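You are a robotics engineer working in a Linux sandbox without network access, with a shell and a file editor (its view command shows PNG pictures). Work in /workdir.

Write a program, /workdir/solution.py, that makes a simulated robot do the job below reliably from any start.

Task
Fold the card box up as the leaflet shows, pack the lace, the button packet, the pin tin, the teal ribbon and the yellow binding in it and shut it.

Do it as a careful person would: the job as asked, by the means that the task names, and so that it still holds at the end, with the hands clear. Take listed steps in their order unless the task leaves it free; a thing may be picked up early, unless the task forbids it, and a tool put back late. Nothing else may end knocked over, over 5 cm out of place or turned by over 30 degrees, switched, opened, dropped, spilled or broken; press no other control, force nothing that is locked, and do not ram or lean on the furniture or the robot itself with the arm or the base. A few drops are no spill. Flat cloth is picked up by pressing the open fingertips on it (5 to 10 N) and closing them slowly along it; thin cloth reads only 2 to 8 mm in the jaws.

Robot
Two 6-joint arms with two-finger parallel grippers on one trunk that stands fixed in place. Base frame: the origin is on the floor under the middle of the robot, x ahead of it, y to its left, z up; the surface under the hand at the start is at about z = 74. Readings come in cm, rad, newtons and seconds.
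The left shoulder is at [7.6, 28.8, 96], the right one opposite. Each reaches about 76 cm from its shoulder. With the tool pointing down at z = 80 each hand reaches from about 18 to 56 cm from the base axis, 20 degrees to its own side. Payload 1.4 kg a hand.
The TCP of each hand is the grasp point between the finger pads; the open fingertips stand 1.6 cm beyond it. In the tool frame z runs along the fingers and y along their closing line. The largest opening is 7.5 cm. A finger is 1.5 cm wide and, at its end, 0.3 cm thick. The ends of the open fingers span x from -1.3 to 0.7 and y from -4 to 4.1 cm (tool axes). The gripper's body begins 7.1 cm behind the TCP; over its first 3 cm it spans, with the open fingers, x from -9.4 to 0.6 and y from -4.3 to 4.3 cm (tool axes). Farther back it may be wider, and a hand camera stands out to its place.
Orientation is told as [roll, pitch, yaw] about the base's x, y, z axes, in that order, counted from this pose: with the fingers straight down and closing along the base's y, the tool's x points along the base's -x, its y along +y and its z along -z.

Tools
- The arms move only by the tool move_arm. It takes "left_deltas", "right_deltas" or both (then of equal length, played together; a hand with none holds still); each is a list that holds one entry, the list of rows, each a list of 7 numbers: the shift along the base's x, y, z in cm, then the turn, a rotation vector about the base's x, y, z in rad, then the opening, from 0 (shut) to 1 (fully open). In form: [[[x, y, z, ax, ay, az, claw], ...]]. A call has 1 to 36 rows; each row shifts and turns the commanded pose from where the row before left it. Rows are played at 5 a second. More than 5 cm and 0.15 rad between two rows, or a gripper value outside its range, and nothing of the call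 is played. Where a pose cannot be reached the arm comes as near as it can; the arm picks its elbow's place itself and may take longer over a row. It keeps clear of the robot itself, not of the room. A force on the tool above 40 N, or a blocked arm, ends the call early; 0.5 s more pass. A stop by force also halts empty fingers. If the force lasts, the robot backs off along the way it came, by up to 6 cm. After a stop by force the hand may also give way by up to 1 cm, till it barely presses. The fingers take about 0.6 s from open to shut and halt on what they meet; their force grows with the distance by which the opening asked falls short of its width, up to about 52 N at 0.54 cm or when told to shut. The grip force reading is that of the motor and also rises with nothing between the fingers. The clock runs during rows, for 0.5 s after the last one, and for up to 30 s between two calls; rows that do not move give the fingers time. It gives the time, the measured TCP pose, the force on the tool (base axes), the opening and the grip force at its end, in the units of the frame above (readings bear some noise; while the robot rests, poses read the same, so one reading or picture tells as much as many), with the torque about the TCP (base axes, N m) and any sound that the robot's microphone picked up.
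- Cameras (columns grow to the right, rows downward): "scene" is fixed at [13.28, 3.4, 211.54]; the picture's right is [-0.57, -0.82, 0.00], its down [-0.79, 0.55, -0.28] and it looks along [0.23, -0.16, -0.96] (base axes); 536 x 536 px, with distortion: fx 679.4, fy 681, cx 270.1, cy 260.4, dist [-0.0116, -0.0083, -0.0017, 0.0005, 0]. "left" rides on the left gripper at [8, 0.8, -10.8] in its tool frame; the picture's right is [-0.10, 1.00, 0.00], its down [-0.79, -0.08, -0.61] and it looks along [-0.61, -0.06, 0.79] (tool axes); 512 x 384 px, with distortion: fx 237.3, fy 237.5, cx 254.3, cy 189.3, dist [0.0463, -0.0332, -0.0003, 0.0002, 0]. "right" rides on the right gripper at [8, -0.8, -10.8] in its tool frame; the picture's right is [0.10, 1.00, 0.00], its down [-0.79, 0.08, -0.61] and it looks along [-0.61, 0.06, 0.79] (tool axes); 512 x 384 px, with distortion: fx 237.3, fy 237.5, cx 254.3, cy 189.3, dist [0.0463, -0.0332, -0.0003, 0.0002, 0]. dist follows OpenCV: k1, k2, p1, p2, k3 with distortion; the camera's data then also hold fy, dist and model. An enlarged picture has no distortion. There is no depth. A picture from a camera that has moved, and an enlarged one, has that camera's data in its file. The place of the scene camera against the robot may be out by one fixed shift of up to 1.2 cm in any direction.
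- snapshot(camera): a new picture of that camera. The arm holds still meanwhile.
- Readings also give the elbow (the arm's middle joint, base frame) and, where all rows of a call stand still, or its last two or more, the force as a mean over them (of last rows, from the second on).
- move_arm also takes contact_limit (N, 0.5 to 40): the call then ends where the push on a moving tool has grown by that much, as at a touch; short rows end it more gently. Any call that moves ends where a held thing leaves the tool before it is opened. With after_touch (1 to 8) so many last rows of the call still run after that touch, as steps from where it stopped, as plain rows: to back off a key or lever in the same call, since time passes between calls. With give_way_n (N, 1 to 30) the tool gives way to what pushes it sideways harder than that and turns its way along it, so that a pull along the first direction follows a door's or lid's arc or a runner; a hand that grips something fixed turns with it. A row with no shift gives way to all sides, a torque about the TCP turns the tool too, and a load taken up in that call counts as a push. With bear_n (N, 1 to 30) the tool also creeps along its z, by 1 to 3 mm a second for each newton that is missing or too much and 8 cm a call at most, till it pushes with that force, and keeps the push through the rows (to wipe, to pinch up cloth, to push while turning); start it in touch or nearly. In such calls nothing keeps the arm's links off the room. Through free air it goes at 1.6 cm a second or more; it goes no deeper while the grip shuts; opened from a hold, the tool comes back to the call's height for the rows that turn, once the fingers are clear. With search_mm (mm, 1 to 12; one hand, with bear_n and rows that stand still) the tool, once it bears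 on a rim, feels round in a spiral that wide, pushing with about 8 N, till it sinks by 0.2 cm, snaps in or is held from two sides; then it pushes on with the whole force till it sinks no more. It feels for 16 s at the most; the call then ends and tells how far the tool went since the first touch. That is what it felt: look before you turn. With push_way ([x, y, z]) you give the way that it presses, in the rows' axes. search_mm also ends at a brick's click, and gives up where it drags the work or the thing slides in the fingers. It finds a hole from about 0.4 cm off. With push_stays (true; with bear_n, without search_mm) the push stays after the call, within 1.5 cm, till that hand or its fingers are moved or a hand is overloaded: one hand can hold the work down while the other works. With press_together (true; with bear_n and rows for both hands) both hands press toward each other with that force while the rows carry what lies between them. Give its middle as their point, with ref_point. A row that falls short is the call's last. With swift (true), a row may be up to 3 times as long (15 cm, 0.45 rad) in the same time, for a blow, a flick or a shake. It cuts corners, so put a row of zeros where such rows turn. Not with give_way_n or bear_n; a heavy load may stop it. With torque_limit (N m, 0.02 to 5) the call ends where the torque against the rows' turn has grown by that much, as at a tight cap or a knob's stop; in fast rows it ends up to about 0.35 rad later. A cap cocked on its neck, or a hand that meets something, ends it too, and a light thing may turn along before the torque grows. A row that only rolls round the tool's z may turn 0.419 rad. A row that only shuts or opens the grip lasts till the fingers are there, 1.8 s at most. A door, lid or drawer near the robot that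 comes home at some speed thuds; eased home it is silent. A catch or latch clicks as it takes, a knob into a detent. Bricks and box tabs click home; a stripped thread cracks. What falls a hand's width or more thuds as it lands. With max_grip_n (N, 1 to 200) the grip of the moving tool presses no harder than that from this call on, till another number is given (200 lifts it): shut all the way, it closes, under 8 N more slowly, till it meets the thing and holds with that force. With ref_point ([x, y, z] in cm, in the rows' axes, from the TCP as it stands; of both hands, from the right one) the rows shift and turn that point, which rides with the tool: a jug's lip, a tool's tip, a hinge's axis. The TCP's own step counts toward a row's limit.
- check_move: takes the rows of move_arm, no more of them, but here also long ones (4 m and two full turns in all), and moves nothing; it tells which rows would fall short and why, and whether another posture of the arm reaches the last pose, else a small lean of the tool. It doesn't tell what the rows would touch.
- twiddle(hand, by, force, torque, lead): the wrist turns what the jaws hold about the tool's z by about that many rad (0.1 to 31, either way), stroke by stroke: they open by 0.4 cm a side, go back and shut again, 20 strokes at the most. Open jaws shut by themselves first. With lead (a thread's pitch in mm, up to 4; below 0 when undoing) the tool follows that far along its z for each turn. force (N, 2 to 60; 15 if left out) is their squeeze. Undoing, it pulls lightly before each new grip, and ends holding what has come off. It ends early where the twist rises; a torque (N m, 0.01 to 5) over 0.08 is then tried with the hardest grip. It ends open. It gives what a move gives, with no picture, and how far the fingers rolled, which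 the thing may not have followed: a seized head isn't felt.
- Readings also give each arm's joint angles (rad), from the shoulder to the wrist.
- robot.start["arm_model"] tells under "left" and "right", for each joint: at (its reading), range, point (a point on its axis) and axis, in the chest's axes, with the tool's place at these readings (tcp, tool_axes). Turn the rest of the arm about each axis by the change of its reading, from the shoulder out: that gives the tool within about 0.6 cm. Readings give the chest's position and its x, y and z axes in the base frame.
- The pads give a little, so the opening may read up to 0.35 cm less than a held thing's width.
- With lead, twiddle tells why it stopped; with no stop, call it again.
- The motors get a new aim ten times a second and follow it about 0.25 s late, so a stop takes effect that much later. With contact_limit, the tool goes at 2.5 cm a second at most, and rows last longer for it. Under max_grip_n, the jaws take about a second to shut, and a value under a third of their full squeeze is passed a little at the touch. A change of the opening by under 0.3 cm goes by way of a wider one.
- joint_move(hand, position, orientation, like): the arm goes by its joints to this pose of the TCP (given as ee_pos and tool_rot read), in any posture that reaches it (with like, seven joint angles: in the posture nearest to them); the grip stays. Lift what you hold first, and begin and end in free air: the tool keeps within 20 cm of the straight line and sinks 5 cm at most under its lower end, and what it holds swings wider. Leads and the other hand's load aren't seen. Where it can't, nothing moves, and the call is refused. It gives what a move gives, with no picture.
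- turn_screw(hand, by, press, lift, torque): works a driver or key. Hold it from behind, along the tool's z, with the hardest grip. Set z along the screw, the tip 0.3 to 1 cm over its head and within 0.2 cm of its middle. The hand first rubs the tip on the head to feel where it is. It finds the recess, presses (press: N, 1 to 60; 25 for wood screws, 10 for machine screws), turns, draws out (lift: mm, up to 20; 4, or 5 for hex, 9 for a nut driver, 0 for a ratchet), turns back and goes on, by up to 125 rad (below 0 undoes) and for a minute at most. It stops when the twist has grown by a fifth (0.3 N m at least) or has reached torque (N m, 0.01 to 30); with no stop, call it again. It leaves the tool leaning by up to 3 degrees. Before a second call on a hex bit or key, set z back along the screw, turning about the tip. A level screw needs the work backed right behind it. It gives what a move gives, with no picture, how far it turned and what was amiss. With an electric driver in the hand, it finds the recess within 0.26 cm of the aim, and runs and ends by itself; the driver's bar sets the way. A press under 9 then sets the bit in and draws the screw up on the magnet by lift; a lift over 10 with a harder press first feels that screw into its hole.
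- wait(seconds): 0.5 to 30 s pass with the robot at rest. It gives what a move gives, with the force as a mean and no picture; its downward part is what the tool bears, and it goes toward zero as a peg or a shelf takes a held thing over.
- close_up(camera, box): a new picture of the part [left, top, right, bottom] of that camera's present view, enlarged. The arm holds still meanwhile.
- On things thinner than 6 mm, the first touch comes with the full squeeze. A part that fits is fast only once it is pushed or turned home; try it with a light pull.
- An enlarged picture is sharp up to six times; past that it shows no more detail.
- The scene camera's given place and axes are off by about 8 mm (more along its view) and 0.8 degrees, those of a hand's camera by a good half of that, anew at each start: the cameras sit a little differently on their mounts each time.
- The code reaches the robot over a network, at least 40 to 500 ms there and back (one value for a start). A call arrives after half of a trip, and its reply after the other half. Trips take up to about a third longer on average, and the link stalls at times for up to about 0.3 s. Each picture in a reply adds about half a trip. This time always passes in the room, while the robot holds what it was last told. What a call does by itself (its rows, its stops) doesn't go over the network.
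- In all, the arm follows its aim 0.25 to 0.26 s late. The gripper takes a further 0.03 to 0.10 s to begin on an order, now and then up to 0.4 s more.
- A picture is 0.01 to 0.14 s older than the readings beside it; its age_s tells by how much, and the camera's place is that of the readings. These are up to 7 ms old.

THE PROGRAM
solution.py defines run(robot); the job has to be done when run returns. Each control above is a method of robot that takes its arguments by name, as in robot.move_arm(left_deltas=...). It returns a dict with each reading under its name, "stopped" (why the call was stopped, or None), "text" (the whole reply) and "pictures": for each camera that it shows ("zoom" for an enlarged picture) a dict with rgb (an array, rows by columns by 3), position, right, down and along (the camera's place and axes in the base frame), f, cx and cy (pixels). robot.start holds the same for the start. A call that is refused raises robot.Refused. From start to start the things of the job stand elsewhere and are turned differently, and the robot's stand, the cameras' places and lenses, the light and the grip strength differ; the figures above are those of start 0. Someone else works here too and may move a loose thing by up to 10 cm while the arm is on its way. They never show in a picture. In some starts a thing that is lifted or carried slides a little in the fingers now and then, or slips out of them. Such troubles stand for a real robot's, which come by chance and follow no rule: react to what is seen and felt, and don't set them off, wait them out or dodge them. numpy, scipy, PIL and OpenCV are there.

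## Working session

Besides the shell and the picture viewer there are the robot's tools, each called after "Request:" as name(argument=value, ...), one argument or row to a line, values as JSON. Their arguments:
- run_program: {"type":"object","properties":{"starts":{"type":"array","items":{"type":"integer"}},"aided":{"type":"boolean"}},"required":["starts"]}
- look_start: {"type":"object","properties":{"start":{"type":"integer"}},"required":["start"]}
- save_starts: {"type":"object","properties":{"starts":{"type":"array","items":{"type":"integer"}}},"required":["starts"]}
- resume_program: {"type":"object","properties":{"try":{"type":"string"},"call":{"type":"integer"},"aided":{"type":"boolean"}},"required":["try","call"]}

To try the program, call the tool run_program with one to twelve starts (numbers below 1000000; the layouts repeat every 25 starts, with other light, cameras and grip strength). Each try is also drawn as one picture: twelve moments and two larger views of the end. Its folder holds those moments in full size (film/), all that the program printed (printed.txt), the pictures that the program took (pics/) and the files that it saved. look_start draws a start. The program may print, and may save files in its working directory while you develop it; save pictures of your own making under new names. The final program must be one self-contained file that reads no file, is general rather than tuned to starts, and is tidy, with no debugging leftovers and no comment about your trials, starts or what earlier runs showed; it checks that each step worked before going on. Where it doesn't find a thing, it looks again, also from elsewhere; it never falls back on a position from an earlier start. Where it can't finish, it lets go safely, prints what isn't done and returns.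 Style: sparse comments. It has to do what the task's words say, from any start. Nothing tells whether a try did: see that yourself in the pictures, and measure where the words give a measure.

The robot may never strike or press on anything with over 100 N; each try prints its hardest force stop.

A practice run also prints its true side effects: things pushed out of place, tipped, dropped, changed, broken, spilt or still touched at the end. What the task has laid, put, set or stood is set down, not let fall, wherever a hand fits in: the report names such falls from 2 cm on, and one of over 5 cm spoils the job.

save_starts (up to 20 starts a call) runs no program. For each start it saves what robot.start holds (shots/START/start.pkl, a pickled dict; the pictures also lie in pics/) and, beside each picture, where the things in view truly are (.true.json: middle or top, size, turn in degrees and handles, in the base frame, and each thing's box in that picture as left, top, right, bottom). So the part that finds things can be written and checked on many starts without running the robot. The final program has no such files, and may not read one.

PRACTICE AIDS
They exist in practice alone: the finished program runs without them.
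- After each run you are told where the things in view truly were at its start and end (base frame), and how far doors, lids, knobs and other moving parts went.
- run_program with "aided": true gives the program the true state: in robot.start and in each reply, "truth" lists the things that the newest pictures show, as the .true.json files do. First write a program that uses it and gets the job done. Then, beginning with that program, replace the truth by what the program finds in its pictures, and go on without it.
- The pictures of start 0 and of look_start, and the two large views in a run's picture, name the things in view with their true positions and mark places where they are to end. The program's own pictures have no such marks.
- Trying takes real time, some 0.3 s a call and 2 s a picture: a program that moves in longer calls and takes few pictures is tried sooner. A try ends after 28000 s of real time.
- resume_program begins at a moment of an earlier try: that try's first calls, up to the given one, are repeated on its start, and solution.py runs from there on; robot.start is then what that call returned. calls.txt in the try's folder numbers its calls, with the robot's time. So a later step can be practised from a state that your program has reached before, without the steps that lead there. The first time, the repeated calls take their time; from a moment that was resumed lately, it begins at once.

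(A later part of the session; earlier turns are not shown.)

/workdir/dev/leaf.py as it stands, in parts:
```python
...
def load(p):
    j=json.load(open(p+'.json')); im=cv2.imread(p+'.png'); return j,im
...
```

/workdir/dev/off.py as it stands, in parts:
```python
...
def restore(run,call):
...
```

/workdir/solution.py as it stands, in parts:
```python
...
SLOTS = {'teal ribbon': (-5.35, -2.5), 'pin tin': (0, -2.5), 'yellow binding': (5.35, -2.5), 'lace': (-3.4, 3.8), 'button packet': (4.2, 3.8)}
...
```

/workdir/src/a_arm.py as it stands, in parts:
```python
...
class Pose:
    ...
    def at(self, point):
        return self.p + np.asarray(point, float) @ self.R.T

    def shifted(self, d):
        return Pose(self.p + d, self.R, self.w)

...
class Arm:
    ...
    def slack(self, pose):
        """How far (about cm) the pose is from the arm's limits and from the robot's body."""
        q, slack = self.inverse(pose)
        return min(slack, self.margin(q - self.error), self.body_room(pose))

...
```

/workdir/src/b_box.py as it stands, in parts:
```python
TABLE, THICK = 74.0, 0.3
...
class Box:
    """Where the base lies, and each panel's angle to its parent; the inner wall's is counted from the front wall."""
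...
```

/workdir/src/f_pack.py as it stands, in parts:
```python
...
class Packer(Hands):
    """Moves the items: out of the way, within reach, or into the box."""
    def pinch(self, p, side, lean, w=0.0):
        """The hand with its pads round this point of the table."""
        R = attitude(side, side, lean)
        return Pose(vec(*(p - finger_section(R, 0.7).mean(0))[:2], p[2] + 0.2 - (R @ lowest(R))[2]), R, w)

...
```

```bash
cd /workdir; cat src/b_box.py src/c_work.py src/e_lid.py; cat dev/off.py dev/ed.py
```

```text
TABLE, THICK = 74.0, 0.3


def mirrored(half):
    return half + [(-u, v) for u, v in half[::-1]]


def blank():
    """name: parent, a point on the crease, the way out from it, outline; (u, v) in cm from the base's middle."""
    panels = {
        'base': (None, (0, 0), (1, 0), mirrored([(9.15, -8.15), (9.15, 8.15)])),
        'front': ('base', (0, -8.15), (0, -1), mirrored([(9.2, -12.96), (9.2, -8.15)])),
        'top': ('front', (0, -12.96), (0, -1), mirrored([(8.8, -13.63), (8.8, -12.96)])),
        'inner': ('top', (0, -13.63), (0, -1), mirrored([(3.3, -18.15), (3.55, -18.45), (6.55, -18.45),
                                                         (6.8, -18.15), (8.6, -18.15), (8.8, -13.63)])),
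        'back': ('base', (0, 8.15), (0, 1), mirrored([(9.15, 8.15), (9.15, 12.96)])),
        'lid': ('back', (0, 12.96), (0, 1), mirrored([(8.7, 12.96), (8.7, 28.25)])),
        'flap': ('lid', (0, 28.25), (0, 1), mirrored([(8.1, 28.25), (7.05, 32.2)])),
    }
    for name, s in (('near', -1), ('far', 1)):
        def side(points):
            return [(s * u, v) for u, v in points[::s]]
        wall = name + ' wall'
        panels[wall] = ('base', (9.15 * s, 0), (s, 0), side([(9.15, -7.85), (13.95, -7.85), (13.95, 7.85), (9.15, 7.85)]))
        panels[name + ' front ear'] = (wall, (9.35 * s, -7.83), (0, -1), side(
            [(9.35, -13.75), (12.75, -13.75), (13.75, -11.75), (13.75, -7.83), (9.35, -7.83)]))
        panels[name + ' back ear'] = (wall, (9.35 * s, 7.83), (0, 1), side(
            [(9.35, 7.83), (13.75, 7.83), (13.75, 11.3), (12.75, 13.3), (9.35, 13.3)]))
        panels[name + ' wing'] = ('lid', (8.7 * s, 20.6), (s, 0), side(
            [(8.7, 13.6), (9.4, 13.7), (10.2, 14.2), (11.2, 15.3), (12.0, 16.6), (12.65, 18.0), (12.65, 26.0), (8.7, 27.5)]))
    return panels


PANELS = blank()
OUTLINES = [np.c_[panel[3], np.zeros(len(panel[3]))] for panel in PANELS.values()]
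SLABS = [np.vstack([outline - Z * THICK / 2, outline + Z * THICK / 2]) for outline in OUTLINES]
BOUNDS = np.array([(outline.min(0), outline.max(0)) for outline in OUTLINES])


def cut_edges(step=0.5):
    """Points along the blank's cut edges: panel number, place, outward normal, and whether open table lies beside it."""
    found, polygons = [], [outline[:, :2].astype('f4') for outline in OUTLINES]
    for k, outline in enumerate(OUTLINES):
        for a, b in zip(outline, np.roll(outline, -1, 0)):
            normal = np.sign(cv2.contourArea(polygons[k], True)) * unit(np.cross(b - a, Z))
            n = int(norm(b - a) / step) + 1
            for p in a + (np.arange(n)[:, None] + 0.5) / n * (b - a):
                clear = [all(cv2.pointPolygonTest(other, tuple(p[:2] + d * normal[:2]), False) < 0 for other in polygons) for d in (0.1, 0.3, 0.6, 1)]
                if clear[0]:
                    found.append((k, p, normal, all(clear)))
    return map(np.array, zip(*found))


EDGE_PANEL, EDGE_POINT, EDGE_NORMAL, EDGE_OPEN = cut_edges()


class Box:
    """Where the base lies, and each panel's angle to its parent; the inner wall's is counted from the front wall."""

    def __init__(self, origin, yaw, angle=None):
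        self.origin, self.yaw = vec(*origin[:2], TABLE), yaw
        self.angle = dict(angle or dict.fromkeys(PANELS, 0.0))

    def changed(self, steps):
        """A copy with these amounts added to x, y, yaw or the panels' angles."""
        return Box(self.origin + (steps.get('x', 0), steps.get('y', 0), 0), self.yaw + steps.get('yaw', 0),
                   {name: a + steps.get(name, 0) for name, a in self.angle.items()})

    @property
    def R(self):
        return turn(Z, self.yaw)

    def at(self, u, v, z=0.0):
        return self.origin + self.R @ (u, v, z)

    def local(self, p):
        return (p - self.origin) @ self.R

    def frames(self):
        """For each panel, R and t that take the flat blank's (u, v, height over the card's middle) to where it is."""
        frames = {'base': (self.R, self.origin + Z * THICK / 2)}
        angle = dict(self.angle, top=min(82, self.angle['inner']), inner=max(0, self.angle['inner'] - 82))
        for name, (parent, hinge, out, _) in PANELS.items():
            if parent:
                (R, t), hinge = frames[parent], vec(*hinge, 0)
                S = R @ turn((out[1], -out[0], 0), angle[name])
                frames[name] = S, t + (R - S) @ hinge
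        return frames

    def corners(self):
        return np.vstack([outline @ R.T + t for outline, (R, t) in zip(OUTLINES, self.frames().values())])

    def crease(self, name):
        """A point on the panel's crease, the way the unfolded panel points, and the way it first moves."""
        parent, hinge, out, _ = PANELS[name]
        R, t = self.frames()[parent]
        return R @ (*hinge, 0) + t, R @ (*out, 0), R @ Z

    def clearance(self, points, skip=(), above=1.0, radii=0.0):
        """How far these points, or spheres round them, stay from the panels that reach up this high."""
        least = 99.0
        for (name, (R, t)), outline, bounds in zip(self.frames().items(), OUTLINES, BOUNDS):
            if name not in skip and (outline @ R[2] + t[2]).max() > TABLE + above:
                p = (points - t) @ R
                least = min(least, (norm(p - np.clip(p, *bounds), axis=-1) - radii).min())
        return least


LID_FLAPS = ('near wing', 'far wing', 'flap')
LOCKED = {'front': 90, 'inner': 180, 'near wall': 89, 'far wall': 89, 'near front ear': 90, 'far front ear': 90}


def lowest(R, y=0.0):
    """The corner of a fingertip that comes lowest."""
    return vec(0.55 * np.clip(-R[2, 0] / 0.1, -1, 1), y, 1.6)


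def hand_points(pose):
    body = list(itertools.product(np.linspace(-9.4, 0.6, 6), (-4.3, -2, 0, 2, 4.3), [-7]))
    return pose.at(np.vstack([finger_points(pose.w, np.arange(0, 8, 0.7)), body]))


class Workplace:
    """What is known of the box, the items and the table, and the ways to look at them."""

    def __init__(self, robot):
        self.rig = Rig(robot)
        self.eyes = Eyes(self.rig)
        self.box, self.items, self.edge, self.views = Box((44, -6), 0), {}, 33.0, []
        self.tabs = self.retries = 0

    def vantage(self, arm, taken, variant):
        """A pose whose camera overlooks the box, and that hides little of it from the scene camera."""
        box, options = self.box, []
        corners, eye = box.corners()[::2], vec(*self.eyes.overview['position'])
        rays = (eye - corners) / norm(eye - corners, axis=1)[:, None]
        target = box.at(0, 10, 4) if arm is self.rig.left and box.angle['lid'] < 60 else box.at(0, 0, 2)
        for side, steep, distance in itertools.product(-arm.sign * np.arange(60, 166, 15), (36, 44, 52, 60), (40, 46, 53)):
            R = attitude(side, side, 62 - steep)
            pose = Pose.placing(vec(8, 0, -10.8), target + distance * (cos(steep) * heading(side) + sin(steep) * Z), R, OPEN * (self.tabs >= 2))
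            slack = arm.slack(pose)
            if slack > 2 and box.clearance(hand_points(pose)) > 5:
                centres, radii = bulk = arm.bulk(pose)
                blocked = (norm(np.cross(centres[:, None] - corners, rays), axis=2) < radii[:, None] + 1).any(0).mean()
                crowding = max(0, pose.p[0] - 41) / 4 + max(0, arm.sign * (pose.p[1] - target[1]) + 14) / 10
                options.append((min(slack, 5) / 5 + min(gap(bulk, taken) if taken else 8, 8) - 8 * blocked - crowding - distance / 20 - abs(steep - 52) / 25, pose))
        return sorted(options, key=lambda o: -o[0])[min(6 * variant, len(options) - 1)][1]

    def pictures(self, variant=0):
        """Takes the hands out of the way, and gives the views of all three cameras."""
        rig, box = self.rig, self.box
        rig.safe = max(TABLE + 8, box.corners()[:, 2].max() + 2.5)
        poses = {rig.right: self.vantage(rig.right, None, variant)}
        poses[rig.left] = self.vantage(rig.left, rig.right.bulk(poses[rig.right]), variant)
        for arm in sorted(poses, key=lambda arm: -gap(arm.bulk(poses[arm]), rig.other(arm).bulk(rig.other(arm).pose))):
            rig.travel(arm, poses[arm], rig.safe, 3)
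        around = np.vstack([box.corners(), box.changed({'lid': -box.angle['lid'], 'front': -box.angle['front']}).corners()])
        self.views = [self.eyes.zoom(around), self.eyes.view('left'), self.eyes.view('right')]
        return self.views

    def look(self, expected=None, loose=()):
        """Finds the box anew; `expected` are the angles that the last step should have left, `loose` other panels it may have moved."""
        known, loose, before = dict(LOCKED if self.tabs >= 2 else {}), [*(expected or {}), *loose], self.box
        if 'lid' not in loose and abs(before.angle['lid']) < 20:
            known['lid'] = 1.0 * (before.angle['back'] > 20)
        self.box = Box(before.origin, before.yaw, {**before.angle, **(expected or {}), **known})
        for variant in range(3):
            views = self.pictures(variant)
            box = fit_box(views, self.box, loose, [*known, *(name for name in LID_FLAPS if name not in loose)])
            for angle in (self.box.angle, {**before.angle, **known}):
                if misfit(views, box) > 0.1:
                    views[0] = self.eyes.view('scene')
                    guess = search(views, Box(before.origin, before.yaw, angle), before.yaw + np.arange(-45, 46, 5))
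                    anew = fit_box(views, guess, [n for n, a in angle.items() if a > 20 or n in loose], known)
                    box = anew if misfit(views, anew) < 0.75 * misfit(views, box) else box
            box = looked(self, views, box, loose)
            if misfit(views, box) <= 0.1:
                break
        self.box = box
        self.rig.safe = max(TABLE + 8, box.corners()[:, 2].max() + 2.5)

    def find_blank(self, lost=False):
        """Finds the flat blank and calibrates the cameras on it."""
        eyes = self.eyes
        for variant in range(3):
            if variant or lost:
                self.box = search([eyes.view(name) for name in eyes.mounts], Box(self.box.origin, 0), range(-180, 180, 4))
            views = self.pictures(variant)
            eyes.places.append(search(views[:1], self.box, self.box.yaw + np.arange(-12, 13, 2)))
            sighted = [eyes.sight(view, eyes.places[-1]) for view in views]
            log('sighted', sighted)
            if sum(sighted) >= 2:
                return self.review()
        raise Trouble('the flat blank is not found')

    def review(self):
        self.eyes.adjust()
        self.box = self.eyes.places[-1]
        for view in self.views:
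            view.pose = self.eyes.camera(*view.source)
        self.edge = find_table_edge(self.views)

    def bearings(self):
        """Where the scene camera sees the flat blank's corners, in its own axes."""
        view = self.eyes.view('scene')
        box = search([view], self.box, self.box.yaw + np.arange(-30, 31, 3))
        if fit := view.outline_fit(box):
            return ((box.corners() - fit[0].p) @ fit[0].R) @ view.pose.R.T * (1, 1, 0)

    def calibrate(self, arm, stances):
        """Looks at the blank from close by in several postures, and touches it in some; False if it was moved meanwhile."""
        rig, eyes = self.rig, self.eyes
        sightings, touches, before = len(eyes.sightings), len(eyes.touches), self.bearings()
        for x, y, camera, toward, lean, touch in stances:
            spot = vec(x, y, TABLE + THICK)
            home = bearing(arm.foot - spot)
            R = attitude(home + arm.sign * camera, home + arm.sign * toward, lean)
            pose = Pose.placing(lowest(R), spot, R)
            over = pose.shifted((5 if touch else 8) * Z)
            if min(arm.slack(pose), arm.slack(over)) > 1.5:
                rig.travel(arm, over, TABLE + 5)
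                ok = eyes.sight(eyes.view(arm.name), eyes.places[-1])
                if ok and touch and eyes.places[-1].clearance(spot + heading(np.arange(0, 360, 90)[:, None]), above=0) < 0.2:
                    at = rig.touch(arm, pose, lowest(R), 2.3)
                    log('   touch %.2f' % (at.at(lowest(R))[2] - 74.3), arm.felt(lowest(R)))
                    eyes.touches.append((arm, arm.q, lowest(R)))
                log('  cal', arm.name, ok, deg(arm.error), eyes.mounts[arm.name][:3])
        rig.travel(arm, self.vantage(arm, None, 0), rig.safe, 3)
        after = self.bearings()
        log('  stirred', None if before is None or after is None else norm(after - before, axis=1).max())
        if before is not None and after is not None and norm(after - before, axis=1).max() > 1.2:
            del eyes.sightings[sightings:], eyes.touches[touches:]
            eyes.adjust()
            self.find_blank(True)
            return False
        self.review()
        return True

    def find_items(self, names):
        """Finds these items anew, if need be by looking from other places; gives those not found."""
        rig, where = self.rig, within((self.edge, -63), (82, 63))
        views = [self.eyes.view('scene'), *self.views[1:]]
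        for arm, x, y in ((None, 0, 0), (rig.left, 42, 46), (rig.right, 42, -46), (rig.left, 44, 18), (rig.right, 44, -18)):
            if arm:
                home = bearing(arm.foot - (x, y, 0))
                rig.travel(arm, Pose(vec(x, y, max(100, rig.safe + 3)), attitude(home, home, 32), 0), rig.safe)
                views = [self.eyes.view('scene'), self.eyes.view(arm.name)]
            views = [view.past(self.box) for view in views]
            found = {name: item for name in names if (item := find_item(views, name, where))}
            self.items.update(found)
            names = [name for name in names if name not in found]
            if not names:
                break
        for name in names:
            self.items.pop(name, None)
        return names


class Flap:
    """A wing or the flap of the standing lid, taken between the fingers."""

    def __init__(self, box, name, back=0.0):
        _, hinge, out, _ = PANELS[name]
        R, t = box.changed({'back': -back}).frames()['lid']
        self.out, self.normal, self.up = R @ (*out, 0), R @ Z, R @ Y
        self.point = R @ (hinge[0], 28.25 if name == 'flap' else 25.2, 0) + t

    def axes(self, a):
        return self.out * cos(a) + self.normal * sin(a), self.normal * cos(a) - self.out * sin(a)

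    def wing(self, a, tilt, w, r=2.9, lift=0.0):
        """From above, the camera on the side of the crease."""
        radial, _ = self.axes(a)
        z, x = -self.up * cos(tilt) - radial * sin(tilt), self.up * sin(tilt) - radial * cos(tilt)
        return Pose.placing(1.6 * Z, self.point + r * radial + lift * self.up, np.c_[x, np.cross(z, x), z], w)

    def flap(self, a, tilt, w, side, along=0.0, r=1.3):
        radial, _ = self.axes(a)
        axis = np.cross(self.up, self.normal)
        z, x = -radial * cos(tilt) - axis * sin(tilt), side * (radial * sin(tilt) - axis * cos(tilt))
        return Pose.placing(1.6 * Z, self.point + r * radial + along * axis, np.c_[x, np.cross(z, x), z], w)


class Lid(Hands):
    """Raises the back wall with the lid, folds the lid's wings and flap, and shuts the box."""

    def tray_pins(self, states=()):
        return self.pins([self.box.at(u, v, THICK) for u in (-5, -2.5, 0, 3) for v in (-4, -2, 0)], 21, states=states)

    def raise_back(self, name):
        rig, box = self.rig, self.box
        if box.angle[name] < 14:
            self.loosen(name, [(u, 10.9) for u in (-1.5, 0, 1.5)], SIDES, 52, (-5.5, -4.5, -3.5))

        def behind(c, a):
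            r, w = np.interp(a, [0, 15, 40, 70, 97, 120], [22.8, 22.3, 20.5, 19.5, 19, 17.5]), np.interp(a, [40, 90], [OPEN, 4])
            return c.pose(1, -r * cos(a), max(0.5, r * sin(a)), np.interp(a, [40, 95, 120], [-50, -35, -30]), w), c.tip(1, w), c.force(a, 0, 25 * (a > 10))
        creases = [Crease(box, name, along, camera, 0, 24.05) for along in (-3, 0, 3) for camera in (-1, 1)]
        arm, c, hold = self.pair([(0, rig.left, [behind(c, a) for a in (0, 40, 70, 90, 106)], c) for c in creases],
                                 self.tray_pins([box.changed({'back': 90 - box.angle['back'], 'lid': 22 - box.angle['lid']})]))
        start = behind(c, 0)[0]
        self.set_up(arm, start.shifted(3.5 * c.out), hold, 21)
        rig.go(arm, start.shifted(3.5 * c.out), start)
        rig.send(arm, [arm.pushing(*behind(c, a)) for a in (10, 20, 30, 40, 55, 70, 85, 97, 106)], step=1.5, swing=0.08)
        trace(arm, c.tip(1, arm.width), 'raised')
        last = behind(c, 42)[0]
        rig.go(arm, *[behind(c, a)[0] for a in (95, 80, 65, 50)], last, last.shifted(-6 * last.R[:, 2]), step=2.5, swing=0.1)

    def twist(self, start, way, back, away):
        """Holds the tray with the right hand; the left one grips at the start, turns along the way, and lets go at the end of the way back.
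        True if the card was still in the fingers at the end of the way."""
        rig = self.rig
        arm, _, hold = self.pair([(0, rig.left, [(pose, Z, 0 * Z) for pose in (start, *way[1::2])], None)], self.tray_pins())
        self.pin(rig.right, hold, 21)
        rig.travel(arm, start.shifted(away[0]), rig.safe + 1)
        rig.go(arm, start)
        rig.settle(arm, start, 1)
        rig.send(arm, [arm.sent.opened(0)], hold=2, max_grip_n=200)
        trace(arm, 1.6 * Z, 'grip')
        held = arm.width > 0.08
        if held:
            held = rig.go(arm, *way, step=1.0, swing=0.11) and arm.width > 0.08
            trace(arm, 1.6 * Z, 'twisted')
            rig.go(arm, *back, step=1.2, swing=0.12)
        end = arm.sent
        rig.send(arm, [end.opened(3.5)], snap=True, hold=2)
        rig.send(arm, [end.opened(3.5).shifted(away[1])])
        return held

    def fold_wing(self, name):
        box, arm = self.box, self.rig.left
        flap, rise, far = Flap(box, name), 50 - box.angle['back'] - box.angle['lid'], name == 'far wing'
        rest = box.angle[name]

        def ease(a, tilt):
            return min(4, *(arm.slack(flap.wing(a, tilt, 5, lift=lift)) for lift in (0, 4))) - abs(a - rest) / 10 - abs(tilt - 10) / 30
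        first, tilt = max(itertools.product(np.clip(rest + vec(0, 10, 20, 30, 40), 10, 90), (0, 10, 20, 30)), key=lambda k: ease(*k))

        def grip(a, w=0):
            raised = Flap(box, name, -np.interp(a, [first, 100, 150], [0, rise, rise - 8]))
            return raised.wing(a, np.interp(a, [max(40, first), 150], [tilt, 42 if far else 32]), w)
        way = [grip(a) for a in (45, 75, 105, 130, 145, 155, 163, 163 if far else 175) if a > first]
        self.twist(grip(first, 6), way, [grip(a) for a in (140, 110, 85)], (4 * flap.up, 6 * Flap(box, name, -rise).up))

    def fold_flap(self, name):
        """The cameras see the folded flap poorly, so its angle is given where the grip tells it."""
        box = self.box
        lean, first = box.angle['back'] + box.angle['lid'] - 35, max(0, box.angle[name])

        def grip(a, w=0, r=1.3):
            return Flap(box, name, np.interp(a, [first + 20, 100], [0, lean])).flap(a, -30, w, 1, 0, r)
        if self.twist(grip(first, 6), [grip(a) for a in (25, 50, 75, 100, 110) if a > first], [grip(85), grip(60)],
                      (grip(first, 0, 6).p - grip(first).p, grip(60, 0, 7).p - grip(60).p)):
            return {name: 55}

    def shut(self, name):
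        """The left hand pushes the lid over while the right one stops the box; then the right one tucks the flap in."""
        rig, box, left, right = self.rig, self.box, self.rig.left, self.rig.right
        wide, start = 7.2, box.angle['back'] + box.angle['lid']

        def push(c, a, s=None, off=0.15):
            s, b = s or np.interp(a, [60, 75, 90, 110, 135], [13.5, 10, 7.5, 6.6, 6.2]), min(a, 90)
            pose = c.pose(-1, -4.8 * cos(b) - s * cos(a) - off * sin(a), 4.8 * sin(b) + s * sin(a) - off * cos(a),
                          np.interp(a, [90, 110, 135, 160], [-55, -50, -48, -38]), wide)
            return pose, c.tip(-1, wide), np.interp(a, [40, 90], [0, 24]) / s * (Z * cos(a) - c.out * sin(a))

        def corner(f, ajar, flap):
            """One fingertip on the lid, the other on the flap and above the front wall."""
            d, top, r = ajar - flap, vec(16.3 - 12.3 * cos(ajar), 4.95 + 12.3 * sin(ajar)), min(2.9, 15.29 * sin(ajar) - 0.55)
            across = top - (16.3 - 15.29 * cos(ajar) - r * cos(d) + 0.15 * sin(d), 4.8 + 15.29 * sin(ajar) + r * sin(d) + 0.15 * cos(d))
            force = np.interp(flap, [55, 110], [0, 13]) / 2.9 * (f.out * sin(d) - Z * cos(d)) * (ajar > 10) - (1.5 if ajar > 10 else 2.5) * Z
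            return f.pose(-1, *top, -bearing(across), norm(across)), f.tip(1, norm(across)), force

        def easiest(arm, crease, poses):
            options = [Crease(box, crease, 0, camera, lean, 1) for camera in (-1, 1) for lean in (-20, -10, 0, 10, 20)]
            return max(options, key=lambda c: min(map(arm.slack, poses(c))) - abs(c.lean) / 10)
        c = easiest(left, 'back', lambda c: [push(c, a)[0] for a in (35, 60, 90, 135, 160)])
        f = easiest(right, 'front', lambda f: [f.pose(0, -0.3, 3.3, -45, 0), corner(f, 30, 45)[0], corner(f, 10, 112)[0]])
        log('shut', c.camera, c.lean, f.camera, f.lean)
        backstop, ajar = c.pose(1, -0.2, 3.3, -50, wide), 31 if start < 140 else np.clip(181 - start, 12, 31)
        if start < 140:
            stop, start = f.pose(0, -0.5, 3.3, -45, 0), start - max(0, box.angle['lid']) / 4
            rig.travel(right, stop.shifted(f.out), TABLE + 8)
            rig.go(right, stop)
            rig.settle(right, stop, 1)
            right.holding = True
            first = push(c, start, 13.5, 2.5)[0]
            rig.travel(left, first.shifted(6 * c.out), rig.safe)
            rig.go(left, first)
            rig.send(left, [left.pushing(*push(c, a)) for a in (start + 5, 60, 75, 90, 105, 115, 125, 135, 145, 152) if a > start], step=1.5, swing=0.08)
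            trace(left, c.tip(-1, wide), 'pushed')
            if norm(left.pose.p - push(c, 152)[0].p) > 1.8:
                rig.go(left, *[push(c, a)[0] for a in (125, 105, 90, 75)], push(c, 70, 12, 4)[0], step=2.0)
                raise Trouble('the lid meets something')
            rig.go(right, f.pose(0, -4, 4, -45, 0), f.pose(0, -5, 14, -35, 0), corner(f, ajar, 48)[0].shifted(3 * Z), step=2.5)
        else:
            rig.travel(left, backstop.shifted(1.5 * c.out), rig.safe)
            left.holding = True
            rig.travel(right, corner(f, ajar, 48)[0].shifted(3 * Z), rig.safe, 0)
        rig.go(right, corner(f, ajar, 48)[0], step=2.5)
        rig.go(left, backstop)
        rig.follow(right, [corner(f, ajar, 60), corner(f, ajar, 85)])
        rig.bear(left, backstop, c.tip(1, wide), -2.5 * c.out)
        steps = [step for step in ((29, 118), (24, 118), (19, 116), (15, 114), (11, 110), (8.5, 98), (6.5, 85)) if step[0] < ajar]
        rig.follow(right, [corner(f, *step) for step in ((ajar, 105), *steps)], limit=14)
        here = right.pose.opened(right.sent.w)
        rig.play({left: [left.order(backstop.shifted(0.3 * c.out))] * 2, right: [right.order(here), right.order(here.shifted(-4 * here.R[:, 2]))]}, step=1.0)
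        trace(right, 1.6 * Z, 'off')
        self.press_lid(f)
        rig.go(left, left.pose.shifted(2 * c.out + 0.5 * Z).opened(wide))

    def press_lid(self, f):
        rig, arm = self.rig, self.rig.right
        flush = f.pose(0, 4.5, 4.95, -5, 0)
        rig.go(arm, arm.pose.opened(0).shifted(3 * Z), flush.shifted(6 * Z), snap=True)
        rig.go(arm, flush, step=0.8)
        for _ in range(3):
            above = (arm.pose.p - flush.p)[2]
            trace(arm, f.tip(0, 0), 'flush')
            if 0.12 < above < 2:
                rig.send(arm, [arm.sent.shifted(-min(above, 0.6) * Z)], step=0.5)
        rig.let_up(arm, 4)
import glob,pickle,time
for f in sorted(glob.glob('/workdir/src/*.py')): exec(open(f).read())
def log(*a): print(*a)
class Fake:
    def __init__(s,n=14): s.start=pickle.load(open('/workdir/shots/%d/start.pkl'%n,'rb'))
def offline(run=None,base=0,n=14):
    rig=Rig(Fake(n)); box=None
    if run:
        S=pickle.load(open(glob.glob('/workdir/runs/%s*/state%d.pkl'%(run,base))[0],'rb'))
        box=Box([0,0,74],0); vars(box).update(S['true'])
    return rig,box
import json,os
_sums={}
def load_views(d,rec):
    if d not in _sums:
        _sums[d]={}
        for p in glob.glob(d+'/pics/*.png'):
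            rgb=cv2.imread(p)[...,::-1]; _sums[d][int(rgb[::7,::7].sum())]=p
    out=[]
    class R: arms=[]
    for v in rec['views']:
        p=_sums[d][v['sum']]; rgb=cv2.imread(p)[...,::-1].copy()
        view=View(dict(v['source'][1],rgb=rgb),Pose(**v['pose']),R)
        view.free=np.unpackbits(v['free'])[:view.free.size].reshape(view.free.shape).astype('f4')
        view.balance(v['colour']); view.source=v['source']; view.path=p; out.append(view)
    return out
def mkbox(v):
    b=Box([0,0,74],0); vars(b).update(copy.deepcopy(v)); return b
def draw(view,box,colour=(255,255,0),img=None):
    img=np.clip(view.rgb*(0.6+0.4*view.free[...,None]),0,255).astype('u1')[...,::-1].copy() if img is None else img
    for o,(R,t) in zip(OUTLINES,box.frames().values()):
        cv2.polylines(img,[np.round(view.project(o@R.T+t)*16).astype('i4')],True,colour,1,cv2.LINE_AA,4)
    return img
def restore(run,call):
    d=glob.glob('/workdir/runs/%s*'%run)[0]; S=pickle.load(open('%s/state%d.pkl'%(d,call),'rb'))
    robot=Fake(int(d.split('start')[-1])%25 if int(d.split('start')[-1])%25<20 else 0); robot.start.update(S['reply']); robot.start['arm_model']=S['model']
    place=Workplace(robot); rig=place.rig
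    for a,(s,e) in zip(rig.arms,S['arms']): a.sent=Pose(**s); a.error=e
    vars(place.box).update(S['box']); place.items={k:Item(k,*v) for k,v in S['items'].items()}
    place.edge,place.tabs,place.eyes.mounts,place.eyes.colour=S['edge'],S['tabs'],S['mounts'],S['colour']
    rig.safe=max(TABLE+8,place.box.corners()[:,2].max()+2.5)
    return place
def sub(f,a,b,n=1):
    s=open(f).read(); assert s.count(a)>=1,(f,a); assert n==0 or s.count(a)==n,(f,a,s.count(a)); open(f,'w').write(s.replace(a,b))
def span(f,a,b,new):
    s=open(f).read(); assert s.count(a)==1,(a,s.count(a)); i=s.index(a); j=s.index(b,i+1) if b else len(s); open(f,'w').write(s[:i]+new+s[j:])
A,B,C,W,D,L,P,G,Z=['/workdir/src/'+n for n in 'a_arm.py b_box.py c_see.py c_work.py d_fold.py e_lid.py f_pack.py g_job.py z_dev.py'.split()]
```

```bash
cd /workdir; cat > /tmp/q1.py <<'E'
import sys; sys.path.insert(0,'dev')
from off import *
for s in range(20):
    T={}
    for f in glob.glob('shots/%d/pics/*.true.json'%s)+glob.glob('shots/%d/*.true.json'%s):
        d=json.load(open(f))
        for t in (d if isinstance(d,list) else d.get('things',d)):
            T[t['name']]=t
    print(s,' '.join('%s(%3.0f,%3.0f)'%(n[:4],*T[n].get('centre',T[n].get('middle',[0,0]))[:2]) if n in T else '%s(  ?    )'%n[:4] for n in ['card box',*SLOTS]))
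place=restore('088_start0',655); P=Packer(place); box=place.box=Box((39,-9),11,place.box.angle)
L,R=place.rig.arms
for name,uv in SLOTS.items():
  for side in (180,165,150,135,90):
    print(name,side,[['%.1f/%.1f'%(a.slack(P.pinch(box.at(*uv,THICK),box.yaw+side,lean).shifted(h*Z)),a.slack(P.pinch(box.at(*uv,THICK),box.yaw+side,lean))) for lean,h in ((15,6),(22,6),(30,6))] for a in (L,R)])
E
python3 /tmp/q1.py
```

```text
0 card( 49,-11) lace( 51, 27) butt( 62,  9) pin ( 64,-30) teal( 36,-30) yell( 51,-46)
1 card( 50, -6) lace( 39, 50) butt( 42, 29) pin ( 67,-24) teal( 57,-30) yell( 49,-39)
2 card( 47,-11) lace( 55, 40) butt( 31, 16) pin ( 37,-34) teal( 33,-45) yell( 55,-38)
3 card( 47,-11) lace( 36, 32) butt( 30, 20) pin ( 60,-44) teal( 29,-42) yell( 46,-38)
4 card( 47, -8) lace( 52, 32) butt( 42, 36) pin ( 69,-37) teal( 41,-42) yell( 52,-39)
5 card( 43, -2) lace( 65, 43) butt( 52, 32) pin ( 56,-26) teal( 40,-36) yell( 32,-24)
6 card( 49,-12) lace( 51, 34) butt( 71, 33) pin ( 39,-36) teal( 61,-42) yell( 65,-32)
7 card( 44, -1) lace( 42, 44) butt( 53, 52) pin ( 37,-42) teal( 30,-30) yell( 58,-27)
8 card( 51,  8) lace( 52, 54) butt( 64, 51) pin ( 45,-18) teal( 62,-17) yell( 56,-24)
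9 card( 46,-10) lace( 44, 28) butt( 56, 34) pin ( 53,-45) teal( 40,-42) yell( 70,-28)
10 card( 50,-12) lace( 64, 29) butt( 47, 31) pin ( 58,-39) teal( 74,-36) yell( 47,-37)
11 card( 43, -3) lace( 34, 30) butt( 61, 33) pin ( 45,-41) teal( 64,-32) yell( 58,-18)
12 card( 51,-15) lace( 46, 29) butt( 33,  4) pin ( 52,-43) teal( 40,-39) yell( 34,-18)
13 card( 47, -5) lace( 52, 38) butt( 40, 28) pin ( 58,-29) teal( 37,-44) yell( 56,-40)
14 card( 40, -5) lace( 36, 34) butt( 62, 34) pin ( 60,-26) teal( 42,-31) yell( 50,-43)
15 card( 46,-19) lace( 47, 41) butt( 40, 22) pin ( 54,-46) teal( 39,-42) yell( 49,-57)
16 card( 43, -2) lace( 42, 37) butt( 55, 34) pin ( 51,-27) teal( 66,-18) yell( 39,-32)
17 card( 34, -6) lace( 34, 32) butt( 23, 41) pin ( 34,-43) teal( 51,-30) yell( 29,-35)
18 card( 46, -7) lace( 45, 38) butt( 56, 38) pin ( 58,-29) teal( 71,-30) yell( 38,-33)
19 card( 53,-19) lace( 53, 23) butt( 69, 23) pin ( 71,-27) teal( 39,-41) yell( 64,-46)
lace 180 [['1.4/2.4', '2.6/3.5', '3.8/4.7'], ['10.9/8.9', '9.2/7.8', '7.5/6.8']]
lace 165 [['2.0/2.9', '3.8/4.8', '5.9/6.5'], ['10.7/8.7', '9.0/7.6', '7.3/6.5']]
lace 150 [['2.4/3.4', '4.8/5.8', '7.6/7.2'], ['11.2/9.3', '9.6/8.2', '7.9/7.2']]
lace 135 [['2.7/3.6', '5.5/6.5', '8.8/8.8'], ['12.3/10.6', '10.9/9.7', '9.4/8.8']]
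lace 90 [['2.6/3.6', '5.4/6.3', '8.5/9.4'], ['2.0/2.0', '0.5/0.5', '-1.3/-1.3']]
button packet 180 [['-2.3/-1.4', '-0.8/0.1', '0.9/1.7'], ['12.3/13.5', '15.2/15.5', '14.9/14.5']]
button packet 165 [['-1.8/-0.9', '0.4/1.2', '2.8/3.6'], ['12.1/13.3', '14.7/15.3', '14.7/14.3']]
button packet 150 [['-1.4/-0.6', '1.2/2.1', '4.2/5.0'], ['11.7/12.9', '13.8/15.0', '15.4/15.0']]
button packet 135 [['-1.2/-0.4', '1.7/2.6', '5.1/5.9'], ['11.2/12.4', '12.6/13.8', '14.1/15.2']]
button packet 90 [['-1.5/-0.6', '1.1/1.9', '4.0/4.8'], ['3.5/3.5', '2.3/2.3', '0.7/0.7']]
pin tin 180 [['6.9/7.9', '8.4/9.4', '9.4/8.8'], ['12.6/10.9', '11.0/9.8', '9.4/8.8']]
pin tin 165 [['7.3/8.4', '9.5/9.6', '9.2/8.6'], ['12.4/10.7', '10.8/9.6', '9.2/8.6']]
pin tin 150 [['7.7/8.8', '10.4/10.3', '9.8/9.3'], ['12.1/11.3', '11.4/10.3', '9.8/9.3']]
pin tin 135 [['7.9/9.0', '10.9/11.7', '11.3/10.8'], ['11.5/12.7', '12.2/11.7', '11.3/10.8']]
pin tin 90 [['7.6/8.7', '10.1/11.2', '13.0/14.0'], ['-1.1/-1.1', '-2.3/-2.3', '-4.0/-4.0']]
teal ribbon 180 [['7.4/6.1', '6.9/5.0', '5.0/3.9'], ['8.6/6.1', '6.9/5.0', '5.0/3.9']]
teal ribbon 165 [['8.0/5.9', '6.7/4.8', '4.8/3.7'], ['8.5/5.9', '6.7/4.8', '4.8/3.7']]
teal ribbon 150 [['8.4/6.5', '7.2/5.4', '5.4/4.4'], ['9.0/6.5', '7.2/5.4', '5.4/4.4']]
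teal ribbon 135 [['8.7/7.8', '8.4/6.9', '6.8/6.0'], ['10.0/7.8', '8.4/6.9', '6.8/6.0']]
teal ribbon 90 [['8.6/9.6', '11.3/12.4', '14.4/14.1'], ['-1.5/-1.5', '-2.9/-2.9', '-4.7/-4.7']]
yellow binding 180 [['2.0/3.0', '3.7/4.6', '5.6/6.5'], ['9.7/10.8', '12.5/13.6', '14.7/14.3']]
yellow binding 165 [['2.5/3.4', '4.8/5.7', '7.4/8.3'], ['9.4/10.5', '11.7/12.9', '14.4/14.1']]
yellow binding 150 [['2.8/3.7', '5.6/6.5', '8.7/9.6'], ['8.9/10.0', '10.7/11.8', '12.7/13.7']]
yellow binding 135 [['3.0/3.9', '6.0/6.9', '9.4/10.3'], ['8.4/9.5', '9.4/10.5', '10.5/11.6']]
yellow binding 90 [['2.6/3.5', '5.0/6.0', '7.8/8.7'], ['1.1/1.1', '-0.1/-0.1', '-1.7/-1.7']]
```

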